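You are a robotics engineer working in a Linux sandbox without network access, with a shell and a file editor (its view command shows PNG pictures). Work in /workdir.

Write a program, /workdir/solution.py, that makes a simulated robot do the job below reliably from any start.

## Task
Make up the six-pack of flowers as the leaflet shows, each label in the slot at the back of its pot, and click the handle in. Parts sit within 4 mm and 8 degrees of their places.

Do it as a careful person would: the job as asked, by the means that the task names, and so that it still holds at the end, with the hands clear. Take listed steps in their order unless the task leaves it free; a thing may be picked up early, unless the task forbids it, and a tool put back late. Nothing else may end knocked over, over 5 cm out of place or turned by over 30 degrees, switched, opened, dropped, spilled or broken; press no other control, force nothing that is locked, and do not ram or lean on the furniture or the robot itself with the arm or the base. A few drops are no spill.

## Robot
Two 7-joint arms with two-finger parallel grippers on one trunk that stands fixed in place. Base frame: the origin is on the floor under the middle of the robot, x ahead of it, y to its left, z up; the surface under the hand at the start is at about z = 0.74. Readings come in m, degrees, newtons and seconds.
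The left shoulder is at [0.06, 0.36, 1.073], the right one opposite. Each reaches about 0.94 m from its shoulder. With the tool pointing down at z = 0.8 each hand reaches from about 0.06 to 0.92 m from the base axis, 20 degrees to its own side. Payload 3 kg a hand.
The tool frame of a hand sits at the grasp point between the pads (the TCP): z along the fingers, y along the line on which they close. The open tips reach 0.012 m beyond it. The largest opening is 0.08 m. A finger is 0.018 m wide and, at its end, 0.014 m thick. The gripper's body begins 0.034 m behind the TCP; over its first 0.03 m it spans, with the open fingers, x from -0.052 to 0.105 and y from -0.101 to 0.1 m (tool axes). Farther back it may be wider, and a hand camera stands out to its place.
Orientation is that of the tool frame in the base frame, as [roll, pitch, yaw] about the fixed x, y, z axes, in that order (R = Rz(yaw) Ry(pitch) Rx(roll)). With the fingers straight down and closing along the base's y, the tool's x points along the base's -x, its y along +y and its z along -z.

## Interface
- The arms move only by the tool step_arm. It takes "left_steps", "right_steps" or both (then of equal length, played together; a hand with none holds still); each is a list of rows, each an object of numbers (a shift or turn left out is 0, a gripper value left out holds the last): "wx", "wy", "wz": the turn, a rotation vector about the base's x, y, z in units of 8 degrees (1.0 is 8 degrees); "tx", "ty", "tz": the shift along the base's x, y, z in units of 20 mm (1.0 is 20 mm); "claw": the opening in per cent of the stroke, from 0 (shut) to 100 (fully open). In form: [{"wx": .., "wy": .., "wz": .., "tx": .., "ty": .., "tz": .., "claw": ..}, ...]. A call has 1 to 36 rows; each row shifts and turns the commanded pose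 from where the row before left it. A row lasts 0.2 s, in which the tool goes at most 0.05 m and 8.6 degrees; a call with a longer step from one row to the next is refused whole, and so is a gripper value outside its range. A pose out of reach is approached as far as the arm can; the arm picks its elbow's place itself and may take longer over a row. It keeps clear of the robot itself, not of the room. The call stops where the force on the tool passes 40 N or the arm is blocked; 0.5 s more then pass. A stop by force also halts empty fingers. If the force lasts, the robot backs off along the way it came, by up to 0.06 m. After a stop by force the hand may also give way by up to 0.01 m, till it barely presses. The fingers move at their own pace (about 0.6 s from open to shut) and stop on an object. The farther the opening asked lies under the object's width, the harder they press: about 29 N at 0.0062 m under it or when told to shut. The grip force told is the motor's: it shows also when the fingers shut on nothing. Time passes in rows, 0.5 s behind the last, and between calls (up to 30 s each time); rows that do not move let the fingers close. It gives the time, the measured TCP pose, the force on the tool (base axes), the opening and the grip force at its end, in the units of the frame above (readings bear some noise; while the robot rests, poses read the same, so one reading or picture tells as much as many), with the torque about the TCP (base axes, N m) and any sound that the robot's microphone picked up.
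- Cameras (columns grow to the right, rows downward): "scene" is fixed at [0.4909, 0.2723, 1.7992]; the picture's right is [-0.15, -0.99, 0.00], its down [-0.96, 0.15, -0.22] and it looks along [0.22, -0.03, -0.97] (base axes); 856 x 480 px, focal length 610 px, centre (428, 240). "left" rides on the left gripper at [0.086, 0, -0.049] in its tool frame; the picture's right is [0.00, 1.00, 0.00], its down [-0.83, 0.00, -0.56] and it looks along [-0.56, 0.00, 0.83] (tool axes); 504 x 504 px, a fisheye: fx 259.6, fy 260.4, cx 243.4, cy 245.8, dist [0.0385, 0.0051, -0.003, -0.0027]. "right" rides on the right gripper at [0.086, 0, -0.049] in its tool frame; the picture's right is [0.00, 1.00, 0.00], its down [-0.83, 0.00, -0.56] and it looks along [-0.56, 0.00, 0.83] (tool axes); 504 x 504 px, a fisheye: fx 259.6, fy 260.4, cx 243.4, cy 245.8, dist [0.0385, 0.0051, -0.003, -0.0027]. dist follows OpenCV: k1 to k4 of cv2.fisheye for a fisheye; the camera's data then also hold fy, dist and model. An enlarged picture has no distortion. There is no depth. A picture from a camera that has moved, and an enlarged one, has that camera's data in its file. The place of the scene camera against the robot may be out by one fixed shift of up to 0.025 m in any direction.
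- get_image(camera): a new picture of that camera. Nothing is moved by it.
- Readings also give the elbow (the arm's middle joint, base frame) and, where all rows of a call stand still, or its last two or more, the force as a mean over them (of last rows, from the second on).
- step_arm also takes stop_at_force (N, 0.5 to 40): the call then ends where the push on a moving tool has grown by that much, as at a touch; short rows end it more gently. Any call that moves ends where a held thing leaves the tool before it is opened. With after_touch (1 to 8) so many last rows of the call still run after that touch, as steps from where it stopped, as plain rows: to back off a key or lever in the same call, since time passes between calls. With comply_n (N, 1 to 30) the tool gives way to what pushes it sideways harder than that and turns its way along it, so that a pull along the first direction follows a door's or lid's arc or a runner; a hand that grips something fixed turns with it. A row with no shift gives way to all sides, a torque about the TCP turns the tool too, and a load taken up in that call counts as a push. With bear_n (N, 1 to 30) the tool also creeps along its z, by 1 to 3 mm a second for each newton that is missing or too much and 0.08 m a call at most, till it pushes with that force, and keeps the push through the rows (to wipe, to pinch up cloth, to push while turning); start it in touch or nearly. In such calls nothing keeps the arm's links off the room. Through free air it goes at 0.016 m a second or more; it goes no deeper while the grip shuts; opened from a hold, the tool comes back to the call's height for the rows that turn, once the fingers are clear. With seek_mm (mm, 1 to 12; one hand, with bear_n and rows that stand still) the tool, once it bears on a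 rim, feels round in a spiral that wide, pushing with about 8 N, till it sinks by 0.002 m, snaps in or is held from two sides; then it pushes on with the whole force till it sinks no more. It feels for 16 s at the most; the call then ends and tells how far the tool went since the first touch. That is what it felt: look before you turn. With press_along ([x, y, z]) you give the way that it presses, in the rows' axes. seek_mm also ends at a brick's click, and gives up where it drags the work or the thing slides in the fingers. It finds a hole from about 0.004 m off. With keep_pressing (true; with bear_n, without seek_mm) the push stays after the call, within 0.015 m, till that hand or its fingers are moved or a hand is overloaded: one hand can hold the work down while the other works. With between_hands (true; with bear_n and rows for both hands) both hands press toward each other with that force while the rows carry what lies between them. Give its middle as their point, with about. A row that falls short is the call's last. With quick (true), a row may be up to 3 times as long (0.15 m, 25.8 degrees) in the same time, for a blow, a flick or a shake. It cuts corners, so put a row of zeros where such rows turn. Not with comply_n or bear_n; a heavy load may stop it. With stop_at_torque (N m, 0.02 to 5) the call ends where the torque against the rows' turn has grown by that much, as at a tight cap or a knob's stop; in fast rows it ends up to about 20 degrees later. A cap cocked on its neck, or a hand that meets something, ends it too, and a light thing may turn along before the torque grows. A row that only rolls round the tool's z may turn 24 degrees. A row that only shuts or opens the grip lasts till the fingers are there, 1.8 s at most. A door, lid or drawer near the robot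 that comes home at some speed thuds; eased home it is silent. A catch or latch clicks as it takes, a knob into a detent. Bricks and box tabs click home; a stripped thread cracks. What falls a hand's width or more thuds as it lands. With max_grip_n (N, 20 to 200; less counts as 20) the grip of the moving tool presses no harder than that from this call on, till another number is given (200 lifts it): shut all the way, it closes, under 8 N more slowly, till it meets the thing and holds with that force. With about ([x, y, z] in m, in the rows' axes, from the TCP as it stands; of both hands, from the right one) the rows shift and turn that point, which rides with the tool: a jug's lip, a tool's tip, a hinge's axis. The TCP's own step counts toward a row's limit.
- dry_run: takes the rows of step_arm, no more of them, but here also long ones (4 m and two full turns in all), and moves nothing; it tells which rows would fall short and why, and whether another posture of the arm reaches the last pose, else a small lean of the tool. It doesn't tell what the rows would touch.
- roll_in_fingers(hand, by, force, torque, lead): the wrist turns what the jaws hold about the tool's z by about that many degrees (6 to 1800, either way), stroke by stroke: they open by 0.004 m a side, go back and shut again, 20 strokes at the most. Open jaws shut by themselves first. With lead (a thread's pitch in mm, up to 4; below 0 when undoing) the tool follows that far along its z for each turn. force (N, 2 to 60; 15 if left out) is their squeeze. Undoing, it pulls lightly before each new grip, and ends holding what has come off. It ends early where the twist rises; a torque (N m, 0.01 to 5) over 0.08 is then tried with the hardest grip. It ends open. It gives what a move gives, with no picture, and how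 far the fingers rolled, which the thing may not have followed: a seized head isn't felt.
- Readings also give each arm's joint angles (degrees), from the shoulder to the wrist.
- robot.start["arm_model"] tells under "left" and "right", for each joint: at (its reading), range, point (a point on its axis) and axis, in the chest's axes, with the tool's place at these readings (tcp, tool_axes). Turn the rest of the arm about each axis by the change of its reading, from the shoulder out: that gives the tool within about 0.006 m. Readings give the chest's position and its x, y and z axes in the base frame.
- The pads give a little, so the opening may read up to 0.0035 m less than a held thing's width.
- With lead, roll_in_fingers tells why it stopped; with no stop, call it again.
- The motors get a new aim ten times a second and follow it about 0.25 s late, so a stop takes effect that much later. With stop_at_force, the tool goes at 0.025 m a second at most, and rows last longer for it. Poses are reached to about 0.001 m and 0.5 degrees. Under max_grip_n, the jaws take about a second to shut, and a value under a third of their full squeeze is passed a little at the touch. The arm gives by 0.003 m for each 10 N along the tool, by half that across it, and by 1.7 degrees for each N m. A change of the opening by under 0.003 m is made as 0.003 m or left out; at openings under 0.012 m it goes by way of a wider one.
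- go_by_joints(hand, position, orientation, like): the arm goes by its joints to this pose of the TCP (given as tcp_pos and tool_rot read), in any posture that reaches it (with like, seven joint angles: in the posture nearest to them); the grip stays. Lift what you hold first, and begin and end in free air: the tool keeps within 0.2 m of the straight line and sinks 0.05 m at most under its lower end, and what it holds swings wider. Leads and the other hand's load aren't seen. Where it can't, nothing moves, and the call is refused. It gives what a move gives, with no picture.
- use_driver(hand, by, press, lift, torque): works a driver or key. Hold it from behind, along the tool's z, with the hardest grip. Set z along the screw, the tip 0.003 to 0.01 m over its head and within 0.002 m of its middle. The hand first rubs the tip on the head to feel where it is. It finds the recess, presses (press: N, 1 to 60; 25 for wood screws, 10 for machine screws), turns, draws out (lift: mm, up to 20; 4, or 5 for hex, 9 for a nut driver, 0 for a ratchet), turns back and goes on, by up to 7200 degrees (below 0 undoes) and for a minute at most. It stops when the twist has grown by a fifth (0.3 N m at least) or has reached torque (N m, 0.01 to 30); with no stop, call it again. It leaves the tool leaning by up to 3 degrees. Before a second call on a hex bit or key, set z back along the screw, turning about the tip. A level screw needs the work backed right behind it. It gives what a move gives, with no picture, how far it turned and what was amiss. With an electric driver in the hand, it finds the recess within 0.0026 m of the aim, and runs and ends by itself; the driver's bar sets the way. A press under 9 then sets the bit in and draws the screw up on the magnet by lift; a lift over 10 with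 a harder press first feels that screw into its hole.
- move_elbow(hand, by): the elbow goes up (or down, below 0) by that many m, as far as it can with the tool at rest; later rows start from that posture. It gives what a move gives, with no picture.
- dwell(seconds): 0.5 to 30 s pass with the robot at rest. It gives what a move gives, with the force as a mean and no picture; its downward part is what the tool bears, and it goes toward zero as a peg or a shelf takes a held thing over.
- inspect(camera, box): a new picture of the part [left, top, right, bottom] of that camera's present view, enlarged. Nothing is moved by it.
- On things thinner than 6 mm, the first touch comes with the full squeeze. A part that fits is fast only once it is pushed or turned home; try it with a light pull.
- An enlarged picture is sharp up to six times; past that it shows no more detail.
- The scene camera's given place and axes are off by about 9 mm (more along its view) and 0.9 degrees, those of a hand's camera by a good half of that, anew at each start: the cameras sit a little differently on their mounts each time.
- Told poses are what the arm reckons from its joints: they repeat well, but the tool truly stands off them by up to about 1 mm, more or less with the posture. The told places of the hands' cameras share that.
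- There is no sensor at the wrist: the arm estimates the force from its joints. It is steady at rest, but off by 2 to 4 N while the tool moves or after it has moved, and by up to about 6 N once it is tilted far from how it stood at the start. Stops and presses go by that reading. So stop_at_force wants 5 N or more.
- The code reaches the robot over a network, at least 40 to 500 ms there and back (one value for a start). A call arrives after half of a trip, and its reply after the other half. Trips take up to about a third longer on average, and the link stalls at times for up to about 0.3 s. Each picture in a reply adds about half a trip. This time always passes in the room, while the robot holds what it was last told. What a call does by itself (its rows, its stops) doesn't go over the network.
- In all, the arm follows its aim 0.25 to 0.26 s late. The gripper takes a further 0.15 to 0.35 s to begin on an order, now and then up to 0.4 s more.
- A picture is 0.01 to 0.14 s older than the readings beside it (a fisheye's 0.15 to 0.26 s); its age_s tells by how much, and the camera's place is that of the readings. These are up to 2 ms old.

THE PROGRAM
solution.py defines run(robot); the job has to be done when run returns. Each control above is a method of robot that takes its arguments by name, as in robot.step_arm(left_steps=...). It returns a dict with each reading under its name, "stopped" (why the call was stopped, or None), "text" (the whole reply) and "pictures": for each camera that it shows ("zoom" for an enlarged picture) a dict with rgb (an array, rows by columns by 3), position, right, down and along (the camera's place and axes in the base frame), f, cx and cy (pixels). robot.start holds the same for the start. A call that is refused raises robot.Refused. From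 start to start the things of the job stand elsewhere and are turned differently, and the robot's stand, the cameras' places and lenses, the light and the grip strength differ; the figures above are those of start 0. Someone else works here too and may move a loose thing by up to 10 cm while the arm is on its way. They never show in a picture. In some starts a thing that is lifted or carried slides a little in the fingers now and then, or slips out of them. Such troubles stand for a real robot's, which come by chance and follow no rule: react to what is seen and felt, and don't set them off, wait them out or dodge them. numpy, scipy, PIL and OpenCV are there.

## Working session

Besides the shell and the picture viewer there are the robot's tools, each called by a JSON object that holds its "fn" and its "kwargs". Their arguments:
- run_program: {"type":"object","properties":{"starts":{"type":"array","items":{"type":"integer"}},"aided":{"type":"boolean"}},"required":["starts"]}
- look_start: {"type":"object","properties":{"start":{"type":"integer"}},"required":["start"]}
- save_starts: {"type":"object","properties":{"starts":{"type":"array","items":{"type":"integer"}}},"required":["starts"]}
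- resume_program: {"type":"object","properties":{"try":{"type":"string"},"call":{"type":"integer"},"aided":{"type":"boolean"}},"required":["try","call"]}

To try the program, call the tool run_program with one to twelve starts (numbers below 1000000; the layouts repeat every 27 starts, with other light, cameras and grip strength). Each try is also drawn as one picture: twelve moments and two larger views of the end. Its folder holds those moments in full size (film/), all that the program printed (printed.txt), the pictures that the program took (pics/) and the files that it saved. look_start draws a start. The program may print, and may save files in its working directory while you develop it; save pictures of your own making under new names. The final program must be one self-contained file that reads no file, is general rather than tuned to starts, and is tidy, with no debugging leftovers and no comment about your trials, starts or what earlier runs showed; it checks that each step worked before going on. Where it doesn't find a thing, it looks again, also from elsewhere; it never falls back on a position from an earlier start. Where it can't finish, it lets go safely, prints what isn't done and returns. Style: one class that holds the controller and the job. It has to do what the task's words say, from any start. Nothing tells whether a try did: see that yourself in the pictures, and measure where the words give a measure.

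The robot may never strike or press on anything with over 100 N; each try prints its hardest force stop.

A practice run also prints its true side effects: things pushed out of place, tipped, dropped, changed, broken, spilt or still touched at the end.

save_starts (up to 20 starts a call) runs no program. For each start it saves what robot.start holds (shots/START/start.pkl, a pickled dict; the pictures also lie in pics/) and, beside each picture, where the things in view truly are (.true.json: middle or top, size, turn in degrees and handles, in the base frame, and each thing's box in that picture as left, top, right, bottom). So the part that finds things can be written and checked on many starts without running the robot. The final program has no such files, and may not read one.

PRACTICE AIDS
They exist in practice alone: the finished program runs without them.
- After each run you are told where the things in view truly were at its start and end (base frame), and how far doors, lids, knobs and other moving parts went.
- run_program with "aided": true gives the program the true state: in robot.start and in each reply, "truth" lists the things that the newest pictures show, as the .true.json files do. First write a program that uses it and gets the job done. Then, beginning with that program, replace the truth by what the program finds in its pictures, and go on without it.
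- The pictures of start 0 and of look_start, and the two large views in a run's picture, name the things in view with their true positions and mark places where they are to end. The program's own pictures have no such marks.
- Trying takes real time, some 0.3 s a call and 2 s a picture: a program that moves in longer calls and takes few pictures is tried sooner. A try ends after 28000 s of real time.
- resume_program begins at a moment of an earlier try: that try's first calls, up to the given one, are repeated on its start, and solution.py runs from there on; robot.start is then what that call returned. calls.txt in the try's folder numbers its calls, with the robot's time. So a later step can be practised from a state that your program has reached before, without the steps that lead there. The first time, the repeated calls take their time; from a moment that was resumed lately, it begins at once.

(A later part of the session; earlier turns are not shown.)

```bash
cd /workdir && wc -l src/*.py && cat src/e_plan.py
```

```text
   77 src/a_geom.py
  156 src/b_see.py
  469 src/c_parts.py
  137 src/d_arm.py
  265 src/e_plan.py
  278 src/f_look.py
  461 src/g_job.py
 1843 total
    # Planning the pots' moves

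    def obstacles(self, *but):
        skins = [carry(pose, SKINS[kind_of(name)]) for name, pose in self.at.items() if name not in but]
        return np.vstack([np.zeros((0, 3))] + skins)

    def seat(self, colour):
        return self.at["carrier"] @ flat(HOLES[colour][0] * MM, HOLES[colour][1] * MM, POT_SEAT)

    def label_seat(self, colour):
        return shifted(self.at[colour] @ SLOT, -SLOT_DEPTH * UP)

    def grip_costs(self, place, grips, fixed, pots=()):
        """What each hand's grips on a pot at a place cost: among the fixed things, and by each pot that may be near."""
        base, crowding = np.full((2, len(grips)), np.inf), np.zeros((len(pots), 2, len(grips)), np.float32)
        distances = np.array([gap(place, pot) for pot in pots])
        blooms = np.reshape([carry(pot, BLOOM) for pot in pots], (-1, 3))
        close = np.flatnonzero(distances < 0.22)
        points = np.reshape([carry(pots[k], SKINS["pot"]) for k in close], (-1, 3))
        for g, (grip, cost) in enumerate(grips):
            grasp = place @ grip
            if grasp[2, 2] > -0.3 or cost == np.inf or min(shares := [stretch(hand, grasp) for hand in SIDE]) > 0.997:
                continue
            hand_boxes = hand_body(span(grip) + (0.009 if fallen(place) else 0.004))
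            cost += 3 * abs(grasp[2, 1])
            cost += tightness(min(clearances(grasp, hand_boxes, fixed).min(), headroom(grasp, hand_boxes) - 0.003))
            if np.isfinite(cost) and len(close):
                room = clearances(grasp, hand_boxes, points).reshape(len(close), -1).min(1)
                crowding[close, :, g] = tightness(room)[:, None]
            for h, hand in enumerate(SIDE):
                if np.isfinite(cost) and shares[h] <= 0.997:
                    balls = wrist_balls(hand, grasp)
                    nearest = min(cdist(balls, fixed).min(), balls[:, 2].min() - TABLE)
                    base[h, g] = cost + 40 * max(shares[h] - 0.985, 0) + brushing(nearest)
                    crowding[:, h, g] += brushing(cdist(balls, blooms).min(0) - 0.008)
        crowding[distances < 0.055] = np.inf
        return base, crowding

    def free_spots(self):
        points = self.obstacles(*HOLES)[:, :2]
        return [flat(x, y, TABLE, 0.5 * np.degrees(np.arctan2(min(y - 0.36, 0), x)))
                for x, y in self.ground if norm(points - (x, y), axis=1).min() > 0.045]

    def plan_pots(self):
        """The cheapest found order of moves that fills the rows in turn, as far as that goes.

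        Pots that stand in the way are set aside, and the right hand passes on those that the left can't reach.
        """
        loose = [colour for colour in HOLES if colour not in self.done]
        spots = self.free_spots()
        spots += [spot @ flat(0, 0, 0, 90 * quarters) for spot in spots[::3]
                  for quarters in {round(heading(self.at[colour]) / 90) for colour in loose} - {0}]
        places = [self.seat(colour) for colour in HOLES] + [self.at[colour] for colour in loose] + spots
        fixed, first_spot = self.obstacles(*HOLES), len(HOLES) + len(loose)
        base, crowding = map(np.array, zip(*[self.grip_costs(place, POT_GRIPS, fixed, places) for place in places]))
        spans = np.array([[gap(a, b) for a in places] for b in places])
        crowding[first_spot:][spans[first_spot:] < 0.08] = np.inf
        crowding[:len(HOLES), :len(HOLES)] = 0
        base[:len(HOLES), 1], base[:len(HOLES), :, len(FRONT_GRIPS):] = np.inf, np.inf
        base[first_spot:] += np.array([near_edge(spot) for spot in places[first_spot:]])[:, None, None]
        known = {}

        def move_costs(k, state):
            """The costs of taking pot k to each place by each hand, and on from each place to its hole."""
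            if (k, state) not in known:
                costs = base + crowding[:, state[:k] + state[k + 1:]].sum(1)
                there = 1 + spans[state[k], :, None] + (costs + costs[state[k]]).min(2)
                there[[p for p in range(first_spot) if p != k]] = np.inf
                known[k, state] = there, 1 + spans[k] + (costs + costs[k]).min((1, 2))
            return known[k, state]

        chance, best, stuck = self.chance, (PLAN_LIMIT * len(loose), None), set(loose)
        for attempt in range(4000):
            if attempt >= 800 and best[0] < PLAN_LIMIT:
                break
            state = tuple(len(HOLES) + loose.index(colour) if colour in loose else k for k, colour in enumerate(HOLES))
            total, moves, whim = 0.0, [], chance.choice([0.3, 1.0, 3.0])
            while left := [k for k in range(len(HOLES)) if state[k] != k]:
                if total + len(left) >= min(best[0], PLAN_LIMIT):
                    break
                options = []
                for k in left:
                    there, onward = move_costs(k, state)
                    there = there.min(1)
                    if k // 3 == left[0] // 3:
                        through = (there + onward)[first_spot:]
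                        options += [(there[k], k, k), (through.min(), k, first_spot + through.argmin())]
                    close = np.exp(-spans[[state[other] for other in left if other != k]] / 0.1).sum(0)
                    aside = (there + close + 2 * chance.random(len(there)))[first_spot:]
                    options.append((aside.min() + (4 if state[k] >= first_spot else 1), k, first_spot + aside.argmin()))
                _, k, place = min(options, key=lambda option: option[0] + chance.exponential(whim))
                costs = move_costs(k, state)[0][place]
                goal = None if place == k else places[place]
                moves.append(partial(self.move_pot, list(HOLES)[k], list(SIDE)[costs.argmin()], goal))
                total, state = total + costs.min(), state[:k] + (place,) + state[k + 1:]
                if total < PLAN_LIMIT:
                    stuck.discard(list(HOLES)[k])
                if place == k and (score := total + PLAN_LIMIT * (len(left) - 1)) < best[0]:
                    best = score, moves[:]
        return self.plan_loosening(stuck) or best[1] or self.plan_loosening(loose)

    def best_carry(self, colour, hand, places):
        """The cheapest way for a hand to take a pot to one of some places (None for its hole), each with its cost.

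        Returns the cost, the place, the grip as it is taken and the grip as it then holds the pot.
        """
        pot, fixed, h = self.at[colour], self.obstacles(colour), list(SIDE).index(hand)
        round_hole = self.obstacles(colour, *set(self.done) - {"deck"})
        choices = [(FRONT_GRIPS,) * 2] if places[0][0] is None else [(POT_GRIPS,) * 2, (ROUGH_GRIPS, SQUARE_GRIPS)]
        for grips, holds in choices[-1:] if fallen(pot) else choices:
            taking = self.grip_costs(pot, grips, fixed)[0][h].reshape(-1, len(holds))
            holds = [(grip, cost + taken) for (grip, cost), taken in zip(holds, taking.min(0))]
            costs = np.array([cost + (self.grip_costs(place, holds, fixed) if place is not None else
                                      self.grip_costs(self.seat(colour), holds, round_hole))[0][h]
                              for place, cost in places])
            if np.isfinite(costs.min()):
                p, g = np.unravel_index(costs.argmin(), costs.shape)
                return costs.min(), places[p][0], grips[taking[:, g].argmin() * len(holds) + g][0], holds[g][0]
        return np.inf, None, None, None

    def roomy(self, colour, place):
        return clearances(place, BODIES["pot"], self.obstacles(colour)).min() > 0.019

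    def spare_spots(self, colour):
        return [(spot, near_edge(spot) + 3 * gap(spot, self.at["carrier"]))
                for spot in self.free_spots() if self.roomy(colour, spot)]

    def carries(self, colour, places):
        """The ways, each a cost and a step, in which the hands can take a pot to one of some places."""
        ways = [(hand, *self.best_carry(colour, hand, places)) for hand in SIDE if places]
        return [(cost, partial(self.move_pot, colour, hand, place))
                for hand, cost, place, _, _ in ways if np.isfinite(cost)]

    def pushes(self, colour):
        """The ways, each a cost and a step, in which shut fingertips can push a fallen pot to where it can be taken."""
        pot, fixed, shut, ways = self.at[colour], self.obstacles(colour), hand_body(0), []
        own, middle = carry(pot, SKINS["pot"]), (pot @ POT_MIDDLE)[:3, 3]
        aims = [carry(pot, (0, 0, z * MM)) + lift * MM * UP for z, lift in ((30, 10), (30, 20), (50, 22), (50, 30))]
        for way in ring((0, 0, 0), 1, 16):
            end = flat(*(middle + 0.06 * way)[:2], TABLE, np.degrees(np.arctan2(pot[1, 2], pot[0, 2]))) @ LYING
            room = min(clearances(shifted(pot, far * way), BODIES["pot"][:1], fixed).min() for far in (0.03, 0.06))
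            if way @ pot[:3, 2] < -0.5 or cdist([end[:2, 3]], self.ground).min() > 0.05 or room < 0.002:
                continue
            later = min(self.grip_costs(end, ROUGH_GRIPS, fixed)[0].min(), 20) + near_edge(end)
            for hand, spin, lean, aim in product(SIDE, range(0, 360, 30), (0, 20, 40), aims):
                touch = frame(aim, hand_axes(spin, lean, np.degrees(np.arctan2(*(aim - SHOULDER[hand])[1::-1]))))
                starts = (shifted(touch, -back * way) for back in np.arange(0.035, 0.07, 0.005))
                start = next((pose for pose in starts if clearances(pose, shut, own).min() > 0.004), None)
                if start is not None:
                    path = [start, touch, shifted(touch, 0.025 * way)]
                    if all(stretch(hand, pose) < 0.995 for pose in path):
                        room = min(min(clearances(pose, shut, fixed).min(), headroom(pose, shut)) for pose in path)
                        wrist = min(cdist(wrist_balls(hand, pose), fixed).min() for pose in path)
                        cost = later + 2 * tightness(room - 0.002) + brushing(wrist) + (lift + lean) / 30
                        ways.append((cost, partial(self.push_pot, hand, start, path[-1])))
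        return [way for way in ways if np.isfinite(way[0])]

    def plan_recovery(self, colour):
        """A plan of one step that stands a fallen pot up, lays or pushes it to a better place, or moves a neighbour."""
        spots, fixed = self.spare_spots(colour), self.obstacles(colour)
        ways = self.carries(colour, spots)
        if cheapest(ways)[0] >= 8:
            beds = []
            for (spot, cost), yaw in product(spots[::2], (180, 120, -120)):
                if self.roomy(colour, bed := spot @ flat(0, 0, 0, yaw) @ LYING):
                    raising = sum(self.grip_costs(end, SQUARE_GRIPS, fixed)[0] for end in (bed, spot)).min()
                    beds.append((bed, 3 + cost + raising))
            ways += self.carries(colour, beds)
        if cheapest(ways)[0] >= 14:
            ways += [(cost + 10, step) for cost, step in self.pushes(colour)]
            far = [(spot, 18 + cost) for spot, cost in spots if gap(spot, self.at[colour]) > 0.2]
            for other in set(HOLES) - {colour, *self.done}:
                if (distance := gap(self.at[other], self.at[colour])) < 0.17:
                    ways += [(cost + 40 * distance, step) for cost, step in self.carries(other, far)]
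        return [cheapest(ways)[1]] if ways else None

    def plan_loosening(self, loose):
        """A plan of one step that sets aside one of the pots that are too hemmed in for a square grip."""
        ways = []
        for colour in loose:
            if self.grip_costs(self.at[colour], FRONT_GRIPS, self.obstacles(colour))[0].min() > 4:
                ways += self.carries(colour, [(spot, cost) for spot, cost in self.spare_spots(colour)
                                              if min(gap(spot, self.at[other]) for other in HOLES) > 0.11])
        return [cheapest(ways)[1]] if ways else None

    # Planning for the other parts, once they have slipped out of the hand

    def pinches(self, name, pose, hands=SIDE, count=None):
        """The ways to pinch a part at a pose from above: each a cost, a hand, a grip and the part's width there."""
        points = self.obstacles(name)
        points = points[points[:, 2] > min(underside(name, pose)[2, 3] + 0.002, TABLE + 0.1)]
        return [(strain(hand, pose @ grip, width + 0.008, points) + 3 * abs((pose @ grip)[2, 1]), hand, grip, width)
                for hand in hands for grip, width in PINCHES[kind_of(name)][:count]]

    def passing_pinch(self, name, pose):
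        """The cheapest of the pinches from which the left hand can take a part over."""
        return cheapest(self.pinches(name, pose, ["right"], 2))

    def beds(self, name):
        """Where a part may lie flat so that the right hand can pinch it, each with a cost."""
        kind, points = kind_of(name), self.obstacles(name) * (1, 1, 0) + TABLE * UP
        poses = [flat(x, y, TABLE, yaw) @ FLAT[kind] for x, y in self.ground[::2] for yaw in range(0, 360, 45)]
        return [(pose, self.passing_pinch(name, pose)[0] + near_edge(underside(name, pose)))
                for pose in poses if clearances(pose, BODIES[kind], points).min() > 0.019]

    def drags(self, name):
        """The ways, each a cost and a step, to slide a flat label under shut fingertips to where it can be pinched."""
        under, points, ways = underside(name, self.at[name]), self.obstacles(name), []
        spot, points = flat(*under[:3, 3], heading(under)), points[points[:, 2] > under[2, 3] + 0.002]
        presses = [(cost + strain(hand, spot @ press, 0, points), hand, press)
                   for hand in SIDE for press, cost in PRESSES]
        presses = sorted((press for press in presses if np.isfinite(press[0])), key=lambda press: press[0])[:40]
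        for way, far, yaw in product(ring((0, 0, 0), 1, 12), (0.04, 0.08, 0.13), (0, 45, -45, 90, -90)):
            path = [shifted(spot @ flat(0, 0, 0, yaw * part ** 2), far * part * way) for part in np.linspace(0, 1, 5)]
            end = levelled(path[-1])
            if cdist([end[:2, 3]], self.ground).min() > 0.03:
                continue
            later = self.passing_pinch(name, end @ FLAT["label"])[0]
            for cost, hand, press in presses if later < 3 else []:
                if np.isfinite(passing := max(strain(hand, pose @ press, 0, points) for pose in path[1:])):
                    ways.append((cost + passing + later + near_edge(end) + 5 * far + abs(yaw) / 180,
                                 partial(self.drag_label, name, hand, press, path)))
                    break
        return ways

    def plan_regain(self, name, grips):
        """The next step toward the left hand holding a stray part by one of some grips."""
        pose, kind, points, ways = self.at[name], kind_of(name), self.obstacles(name, "empty deck"), []
        for turned, grip in product((pose, pose @ HALF_TURN), grips):
            step = partial(self.take_stray, name, "left", turned, grip)
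            if kind == "deck":
                ways.append((-turned[1, 1], step))
            elif headroom(turned @ grip, hand_body(0.035)) > 0.002:
                ways.append((strain("left", turned @ grip, GRIP_WIDTHS[kind] + 0.016, points), step))
        if kind != "deck":
            cost, _, grip, width = self.passing_pinch(name, pose)
            ways.append((cost + 2, partial(self.pass_stray, name, grip, width, grips[0])))
        if cheapest(ways)[0] > 6:
            beds = self.beds(name)
            for cost, hand, grip, width in sorted(self.pinches(name, pose), key=lambda way: way[0])[:8]:
                ways += [(cost + 6 + later + gap(bed, pose) + strain(hand, bed @ grip, width, points),
                          partial(self.lay_stray, name, hand, grip, width, bed)) for bed, later in beds if cost < 8]
        if kind == "label" and cheapest(ways)[0] > 4:
            ways += [(cost + 4, step) for cost, step in self.drags(name)]
        cost, step = cheapest(ways)
        if cost == np.inf:
            raise RuntimeError(f"the {name} has slipped to where the fingers don't get at it")
        return step

    def meeting(self, name, grip):
        """Where the right hand holds its load out to the left one, and that pose the way round that suits a grip."""
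        kind, points, ways = kind_of(name), self.obstacles(), []
        for (x, y), tilt, yaw in product(self.ground[::2], (35, 50), (60, 90, 120)):
            pose = flat(x, y, TABLE + 0.1, yaw) @ frame(rotation=turn("y", -tilt)) @ FLAT[kind]
            right = self.tool_for("right", pose)
            holding = strain("right", right, 0.03, points) + 20 * near_edge(underside(name, pose)) + abs(yaw - 90) / 60
            if holding < 9 and clearances(pose, BODIES[kind], points).min() > 0.019:
                for turned in (pose, pose @ HALF_TURN):
                    left = turned @ grip
                    reach = max(stretch("right", right), stretch("left", left))
                    ways.append((holding + strain("left", left, 0.04, points) + reach + left[2, 2], (pose, turned)))
        cost, poses = cheapest(ways)
        if cost == np.inf:
            raise RuntimeError(f"the {name} can't be passed from hand to hand")
        return poses
```

```bash
cd /workdir && cat src/a_geom.py src/b_see.py; cat lint.py mk.sh dev.py
```

```text
"""Makes up the six-pack of flowers: deck, pots, labels and handle, in the leaflet's order."""
from contextlib import suppress
from functools import partial
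from itertools import product

import cv2
import numpy as np
from numpy.linalg import inv, norm
from scipy.optimize import least_squares
from scipy.spatial.distance import cdist
from scipy.spatial.transform import Rotation

MM = 0.001
TABLE = 0.74
SIDE = {"left": 1, "right": -1}
OTHER = {"left": "right", "right": "left"}
SHOULDER = {hand: np.array([0.06, 0.36 * side, 1.073]) for hand, side in SIDE.items()}
UP = np.array([0.0, 0.0, 1.0])
DOWN = np.diag([-1.0, 1.0, -1.0])


def turn(axes, degrees):
    return Rotation.from_euler(axes, degrees, degrees=True).as_matrix()


def frame(position=(0, 0, 0), rotation=np.eye(3)):
    pose = np.eye(4)
    pose[:3, :3], pose[:3, 3] = rotation, position
    return pose


def flat(x, y, z, yaw=0.0):
    return frame((x, y, z), turn("z", yaw))


def nudge(six):
    return frame(six[:3], Rotation.from_rotvec(six[3:]).as_matrix())


def shifted(pose, by):
    return frame(by) @ pose


def carry(pose, points):
    return np.asarray(points, float) @ pose[:3, :3].T + pose[:3, 3]


def heading(pose):
    return np.degrees(np.arctan2(pose[1, 0], pose[0, 0]))


def levelled(pose):
    """The pose on the table under a pose."""
    return flat(*pose[:2, 3], TABLE, heading(pose))


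def wrap(angle, period=360.0):
    return (angle + period / 2) % period - period / 2


def rotvec(rotation):
    return Rotation.from_matrix(rotation).as_rotvec(degrees=True)


def gap(a, b):
    return norm(a[:3, 3] - b[:3, 3])


def hand_axes(spin=0.0, lean=0.0, toward=0.0):
    """Fingers down, spun about the vertical, then leant so that they point out toward a heading."""
    return turn("z", toward) @ turn("y", -lean) @ turn("z", spin - toward) @ DOWN


def ring(centre, radius, count=12):
    angles = np.linspace(0, 2 * np.pi, count, endpoint=False)
    return np.asarray(centre) + radius * np.c_[np.cos(angles), np.sin(angles), 0 * angles]


# An edge is a row: its place, the way along it, the way across it into the outline,
# and how the colour changes on that way (zeros: either way).
ANY, DARKER, LIGHTER = np.zeros(3), -np.ones(3) / 3, np.ones(3) / 3
GREENER, GREYER, BROWNER = np.array([(-0.7, 0.7, 0.0), (-0.8, 0.0, 0.5), (0.4, -0.3, -0.7)])
REACHES, WIDE_REACHES = (8, 5, 3, 2), (14, 10, 7, 5, 3, 2)  # how far a fit looks for an edge in each round, in pixels


def oblong(half_x, half_y, x=0.0, y=0.0):
    return [(x - half_x, y - half_y), (x + half_x, y - half_y), (x + half_x, y + half_y), (x - half_x, y + half_y)]


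def outline(corners, z, tint, step=6.0, trim=0.1, closed=True):
    """Edges along a level outline, given anticlockwise in millimetres."""
    corners, rows = np.array(corners, float), []
    for a, b in list(zip(corners, np.roll(corners, -1, 0)))[:None if closed else -1]:
        dx, dy = (b - a) / norm(b - a)
        for share in np.linspace(trim, 1 - trim, max(2, round(norm(b - a) / step))):
            rows.append([*(a + share * (b - a)) * MM, z * MM, dx, dy, 0, -dy, dx, 0, *tint])
    return np.array(rows)


def placed(pose, edges):
    axes = pose[:3, :3].T
    return np.c_[carry(pose, edges[:, :3]), edges[:, 3:6] @ axes, edges[:, 6:9] @ axes, edges[:, 9:]]


def project(view, points):
    local = carry(inv(view["pose"]), points)
    return local[..., :2] / np.maximum(local[..., 2:], 1e-3) * view["f"] + view["centre"]


def sample(image, pixels):
    pixels = np.clip(pixels, -9, 9999).astype(np.float32)
    return cv2.remap(image, pixels[..., 0], pixels[..., 1], cv2.INTER_LINEAR, borderMode=cv2.BORDER_REPLICATE)


def inside(view, pixels):
    return ((pixels > 2) & (pixels < np.array(view["image"].shape[1::-1]) - 3)).all(-1)


def contrast(change, tint):
    """How far a change of colour is of the expected kind."""
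    return np.where(tint.any(-1), (change * tint).sum(-1), norm(change, axis=-1) / 3 ** 0.5)


def trace(view, edges, reach):
    """For each edge the nearest clear step in the picture: its pixel, the way across it and its weight."""
    at = project(view, edges[:, :3])
    along = project(view, edges[:, :3] + 1e-4 * edges[:, 3:6]) - at
    along /= norm(along, axis=1, keepdims=True) + 1e-12
    across = np.c_[-along[:, 1], along[:, 0]]
    across *= np.sign(((project(view, edges[:, :3] + 1e-4 * edges[:, 6:9]) - at) * across).sum(1, keepdims=True))
    steps = np.arange(-reach - 1, reach + 1.01, 0.5)
    line = at[:, None] + steps[None, :, None] * across[:, None]
    profile = sum(sample(view["image"], line + k * along[:, None]) for k in (-1.5, 0, 1.5)) / 3
    strength = contrast(profile[:, 2:] - profile[:, :-2], edges[:, None, 9:])
    before, middle, after, steps = strength[:, :-2], strength[:, 1:-1], strength[:, 2:], steps[2:-2]
    peaks = middle * (middle >= after) * (middle > before)
    pick = np.arange(len(edges)), np.argmax(peaks * np.exp(-0.5 * (steps / reach) ** 2), axis=1)
    bend = np.minimum(before[pick] - 2 * middle[pick] + after[pick], -1e-6)
    offset = steps[pick[1]] + 0.5 * np.clip(0.5 * (before[pick] - after[pick]) / bend, -1, 1)
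    return at + offset[:, None] * across, across, np.clip((peaks[pick] - 1.5) / 4, 0, 1) * inside(view, at)


def fit(views, shape, pose, slack, reaches=REACHES):
    """Draws a shape onto its edges in the pictures; returns its pose and the share of its edges that were met.

    The shape gives the edges that a view shows of it at a pose; slack is the freedom along and about its axes.
    """
    slack, change = np.asarray(slack, float), np.zeros(6)
    for reach in reaches:
        traced = []
        for view in views:
            edges = shape(view, pose @ nudge(change * slack))
            if len(edges):
                traced.append((view, edges[:, :3], *trace(view, placed(pose @ nudge(change * slack), edges), reach)))
        if not traced:
            return pose, 0.0
        weight = np.concatenate([item[4] for item in traced])

        def misses(change):
            moved = pose @ nudge(change * slack)
            return np.concatenate([((project(view, carry(moved, points)) - found) * across).sum(1)
                                   for view, points, found, across, _ in traced])

        miss = misses(change)
        slope = np.column_stack([(misses(change + 1e-3 * unit) - miss) / 1e-3 for unit in np.eye(6)])
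        step = np.zeros(6)
        for width in (reach, reach / 2, reach / 4, reach / 4):
            trust = weight / (1 + ((miss + slope @ step) / width) ** 2) ** 2
            step = -np.linalg.solve(slope.T * trust @ slope + np.eye(6), slope.T * trust @ miss + change)
        change = change + step
    return pose @ nudge(change * slack), float(np.mean((abs(misses(change)) < 1.0) * np.minimum(2 * weight, 1)))


def plan_view(view, centre, radius, cell):
    """The picture laid on the level plane through a centre: the grid's points and their colours."""
    steps = np.arange(-radius, radius, cell)
    grid = centre + np.stack([*np.meshgrid(steps, steps, indexing="ij"), np.zeros((len(steps),) * 2)], axis=-1)
    pixels = project(view, grid)
    blur = max(0.4 * norm(pixels[len(steps) // 2, len(steps) // 2] - pixels[len(steps) // 2, len(steps) // 2 + 1]), 0.1)
    return grid, sample(cv2.GaussianBlur(view["image"], (0, 0), blur), pixels), inside(view, pixels)


def scan(view, edges, centre, radius, yaws, cell=0.002, keep=3):
    """The likeliest poses of a level outline whose origin lies within a radius of a centre, at its height."""
    height = edges[0, 2]
    margin = int(norm(edges[:, :2], axis=1).max() / cell) + 2
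    grid, colours, shown = plan_view(view, centre + height * UP, radius + margin * cell, cell)
    slope_x, slope_y = np.gradient(np.log(colours + 10), axis=(0, 1))
    size = len(grid) - 2 * margin
    kinds, kind_of = np.unique(edges[:, 6:].round(2) + 0.0, axis=0, return_inverse=True)
    scores = np.zeros((len(yaws), size, size), np.float32)
    for score, yaw in zip(scores, yaws):
        offsets = np.round(edges[:, :3] @ turn("z", yaw).T / cell).astype(int) + margin
        for index, kind in enumerate(kinds):
            x, y, _ = turn("z", yaw) @ kind[:3]
            response = contrast(x * slope_x + y * slope_y, kind[3:]) - 1.5 * contrast(y * slope_x - x * slope_y, ANY)
            response = cv2.dilate((np.clip(response / 0.06, 0, 1) * shown).astype(np.float32), np.ones((3, 3)))
            for i, j, _ in offsets[kind_of.ravel() == index]:
                score += response[i:i + size, j:j + size]
    scores = np.array([cv2.GaussianBlur(score, (0, 0), 1.0) for score in scores])
    poses, near = [], round(0.012 / cell)
    for _ in range(keep):
        k, i, j = np.unravel_index(scores.argmax(), scores.shape)
        poses.append(flat(*grid[i + margin, j + margin] - height * UP, yaws[k]))
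        scores[:, max(i - near, 0):i + near, max(j - near, 0):j + near] = 0
    return poses


def silhouette(view, pose, corners, tint, step=0.004):
    """Edges along the outline that a convex body shows in a view."""
    hull = corners[cv2.convexHull(project(view, carry(pose, corners)).astype(np.float32), returnPoints=False)[:, 0]]
    rows = []
    for a, b in zip(hull, np.roll(hull, -1, 0)):
        count = int(norm(b - a) / step)
        for share in (np.arange(count) + 0.5) / max(count, 1):
            point = a + share * (b - a)
            rows.append([*point, *(b - a) / norm(b - a), *(corners.mean(0) - point) * 20, *tint])
    return np.reshape(rows, (-1, 12))


def table_white(image):
    """The table's colour in a picture that shows mostly table."""
    colours = image[::4, ::4].reshape(-1, 3)
    low, high = np.percentile(colours.sum(1), (45, 90))
    colours = colours[(colours.sum(1) >= low) & (colours.sum(1) <= high)]
    warmth = colours[:, 0] / colours[:, 2]
    return np.median(colours[abs(warmth / np.median(warmth) - 1) < 0.1], axis=0)


def tints(view, points):
    """The colours at some points, with the table taken for white."""
    return sample(view["image"], project(view, points)[None])[0] / view["white"]

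import ast,glob,builtins,re
src=''.join(open(f).read() for f in sorted(glob.glob('/workdir/src/*.py'))); t=ast.parse(src)
loads=[n.id for n in ast.walk(t) if isinstance(n,ast.Name) and isinstance(n.ctx,ast.Load)]+[n.attr for n in ast.walk(t) if isinstance(n,ast.Attribute) and isinstance(n.ctx,ast.Load)]
G={}; exec(src,G)
print('unused',[k for k in G if k not in loads and k[0]!='_'],[k for k in vars(G['SixPack']) if k not in loads and k[0]!='_'])
print('no method',{n.attr for n in ast.walk(t) if isinstance(n,ast.Attribute) and isinstance(n.value,ast.Name) and n.value.id=='self' and not hasattr(G['SixPack'],n.attr) and not re.search(r'self\.%s = '%n.attr,src)})
tops=[n for n in t.body if isinstance(n,ast.FunctionDef)]+[m for n in t.body if isinstance(n,ast.ClassDef) for m in n.body if isinstance(m,ast.FunctionDef)]
for fn in tops:
    st={n.id for n in ast.walk(fn) if isinstance(n,ast.Name) and isinstance(n.ctx,ast.Store)}|{a.arg for a in ast.walk(fn) if isinstance(a,ast.arg)}|{n.name for n in ast.walk(fn) if isinstance(n,ast.FunctionDef) and n is not fn}|{n.name for n in ast.walk(fn) if isinstance(n,ast.ExceptHandler)}
    ld={n.id for n in ast.walk(fn) if isinstance(n,ast.Name) and isinstance(n.ctx,ast.Load)}
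    u=ld-st-set(G)-set(dir(builtins)); v=st-ld-{'_','self',None}; sh=(st&set(G))
    if u or v or sh: print(fn.name,'undefined',u,'unused',v,'shadows',sh)
print(len(src.split('\n')),'lines; triple blanks',len(re.findall(r'\n\n\n\n',src)))
#!/bin/sh
cd /workdir; cat src/*.py dev.py $1 > solution.py; python3 -c "import ast;ast.parse(open('solution.py').read())"

# ---- dev harness ----
import pickle, traceback, time, functools, warnings; warnings.simplefilter("ignore",UserWarning)
GIVE_UP=False; _T={}; _LOG=open('trace.txt','w'); _VIEWS=[]; _DEPTH=[0]; _CALLS=[0]
def _show(p):
    if isinstance(p,np.ndarray) and p.shape==(4,4):
        return '[%.1f %.1f %.1f|%.1f %.1f %.1f]'%(*(p[:3,3]*1000),*Rotation.from_matrix(p[:3,:3]).as_euler('xyz',degrees=True))
    if isinstance(p,functools.partial): return _show(p.args)
    if isinstance(p,dict): return 'v%d'%p['n'] if 'told' in p else '{'+' '.join(k+_show(v) for k,v in p.items())+'}'
    if isinstance(p,(list,tuple)): return '('+' '.join(map(_show,p[:8]))+')'
    if isinstance(p,np.ndarray): return np.array2string(p,precision=4,suppress_small=True) if p.size<7 else '..'
    if isinstance(p,float): return '%.4g'%p
    return str(p)
def say(*a): _LOG.write('%3d '%_CALLS[0]+' '*_DEPTH[0]+' '.join(x if isinstance(x,str) else _show(x) for x in a)+'\n'); _LOG.flush()
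_fit=fit; _SH=[]
def fit(*a,**k):
    r=_fit(*a,**k); _SH.append(r[1]); return r
class _Robot:
    def __init__(s,r): s.r=r; s.start=r.start; s.Refused=r.Refused
    def __getattr__(s,n):
        def f(**k):
            _CALLS[0]+=1; old=getattr(s,'last',{}); s.last=getattr(s.r,n)(**k)
            if n in('move_elbow','go_by_joints'): h=k['hand']; say(n,h,str(s.last[h+'_joint angles']))
            return s.last
        return f
def _wrap(name,mode):
    f=getattr(SixPack,name,None)
    if f is None: return
    def g(self,*a,**k):
        if mode=='in': say('>',name,*[x for x in a[:3] if not callable(x) and(not isinstance(x,np.ndarray) or x.shape==(4,4))]); _DEPTH[0]+=1
        _SH.clear()
        try: r=f(self,*a,**k)
        except InterruptedError:
            if name=='move': say('SLIP',self.tool(a[0]),self.width(a[0]))
            raise
        finally:
            if mode=='in': _DEPTH[0]-=1
        if mode=='in': say('<',name,r) if r is not None else None
        elif name=='look':
            r['n']=len(_VIEWS); _VIEWS.append({**{q:v for q,v in r.items() if q!='image'},'at':dict(self.at),'held':dict(self.held),'done':list(self.done),'tool':self.tool(a[0]),'shape':r['image'].shape,'joints':self.now[a[0]+'_joint angles'],'call':_CALLS[0],'truth':self.robot.last.get('truth')})
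            for t in self.robot.last.get('truth') or []:
                c=np.array(t['centre']); o=_T.get(t['name'])
                if o is not None and 'leaves' not in t['name'] and norm(c-o)>.008 and not any(n.split()[0] in t['name'] for n,_ in self.held.values()): say('  TRUE',t['name'],str(t['centre']),wrap(t.get('yaw',0)+90.0),'tilt',t.get('tilt'),'was',str(o.tolist()))
                _T[t['name']]=c
                for h,(n,p) in self.held.items():
                    if t['name']=={'deck':'pot deck','handle':'carrier handle'}.get(n,n if ' ' in n else n+' flower'):
                        L=self.load(h); e=carry(inv(self.tool(h)),[c,carry(L,(0,0,{'deck':.002,'handle':.0745,'pot':.028,'label':.035}[kind_of(n)]))])
                        say('  HELD',n,'true-believed(tool)',np.round((e[0]-e[1])*1000,1),'tilt',t.get('tilt'),'believed %.1f'%np.degrees(np.arccos(min(L[2,2],1))),'w',self.width(h))
        elif name=='match':
            if a[1]!='any pot': say('match',a[0][0],a[1],r,'%.2f'%max(_SH))
        elif name=='move':
            h=a[0]; t=self.tool(h)
            if not r:
                say('move',h,'ok' if r else 'STOP' if self.now['stopped'] else 'SHORT',t,'err',np.round((t[:3,3]-a[-1][:3,3])*1000,1),'F',np.array(self.now[h+'_force']),'w',self.width(h),(self.now['stopped'] or '')[:110].replace('the force on the tool changed by as much as was asked','touch')[15:115])
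        else: say(name,*[x for x in a if isinstance(x,(str,float,int))],'->',r)
        if name=='play': pass
        return r
    setattr(SixPack,name,g)
for _n in 'look match move claw calibrate plan_pots plan_recovery plan_loosening find_fallen plan_regain spot_stray meeting match_tumbled'.split()+globals().get('OUT',[]): _wrap(_n,'out')
for _n in 'get_bearings line_up give_up lay_deck take_pot push_pot put_pot set_label read_labels settle_label fit_handle search find_stray take_stray lay_stray drag_label pass_stray put_down'.split(): _wrap(_n,'in')
_play=SixPack.play
def _p(self,*a,**k):
    r=_play(self,*a,**k)
    for l in self.now['text'].split('\n'):
        if any(w in l.lower() for w in('sound','heard','click','thud','left the','slid','slip')): say('TEXT',l[:200])
    return r
SixPack.play=_p
def truth(s,*names,cam='scene'):
    r=s.robot.get_image(camera=cam); T={t['name']:t for t in r.get('truth',[])}
    for n in T:
        if any(k in n for k in names) and 'leaves' not in n: say('T',n,str(T[n]['centre']),wrap(T[n].get('yaw',0)+90.0),T[n].get('tilt'))
    return T
def run(robot):
    s=SixPack(_Robot(robot)); t=time.time()
    try: (globals().get('experiment') or SixPack.work)(s)
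    except Exception as t:
        e=traceback.format_exc(); say('Error',repr(t)) if isinstance(t,RuntimeError) else say(e); print(e[-80:])
        if GIVE_UP: s.give_up(t)
    finally:
        say('end',s.done,s.fix,'clock',s.now['clock'])
        pickle.dump(dict(views=_VIEWS,state={k:v for k,v in s.__dict__.items() if k not in('robot','lens','now')}),open('dev.pkl','wb'))
```

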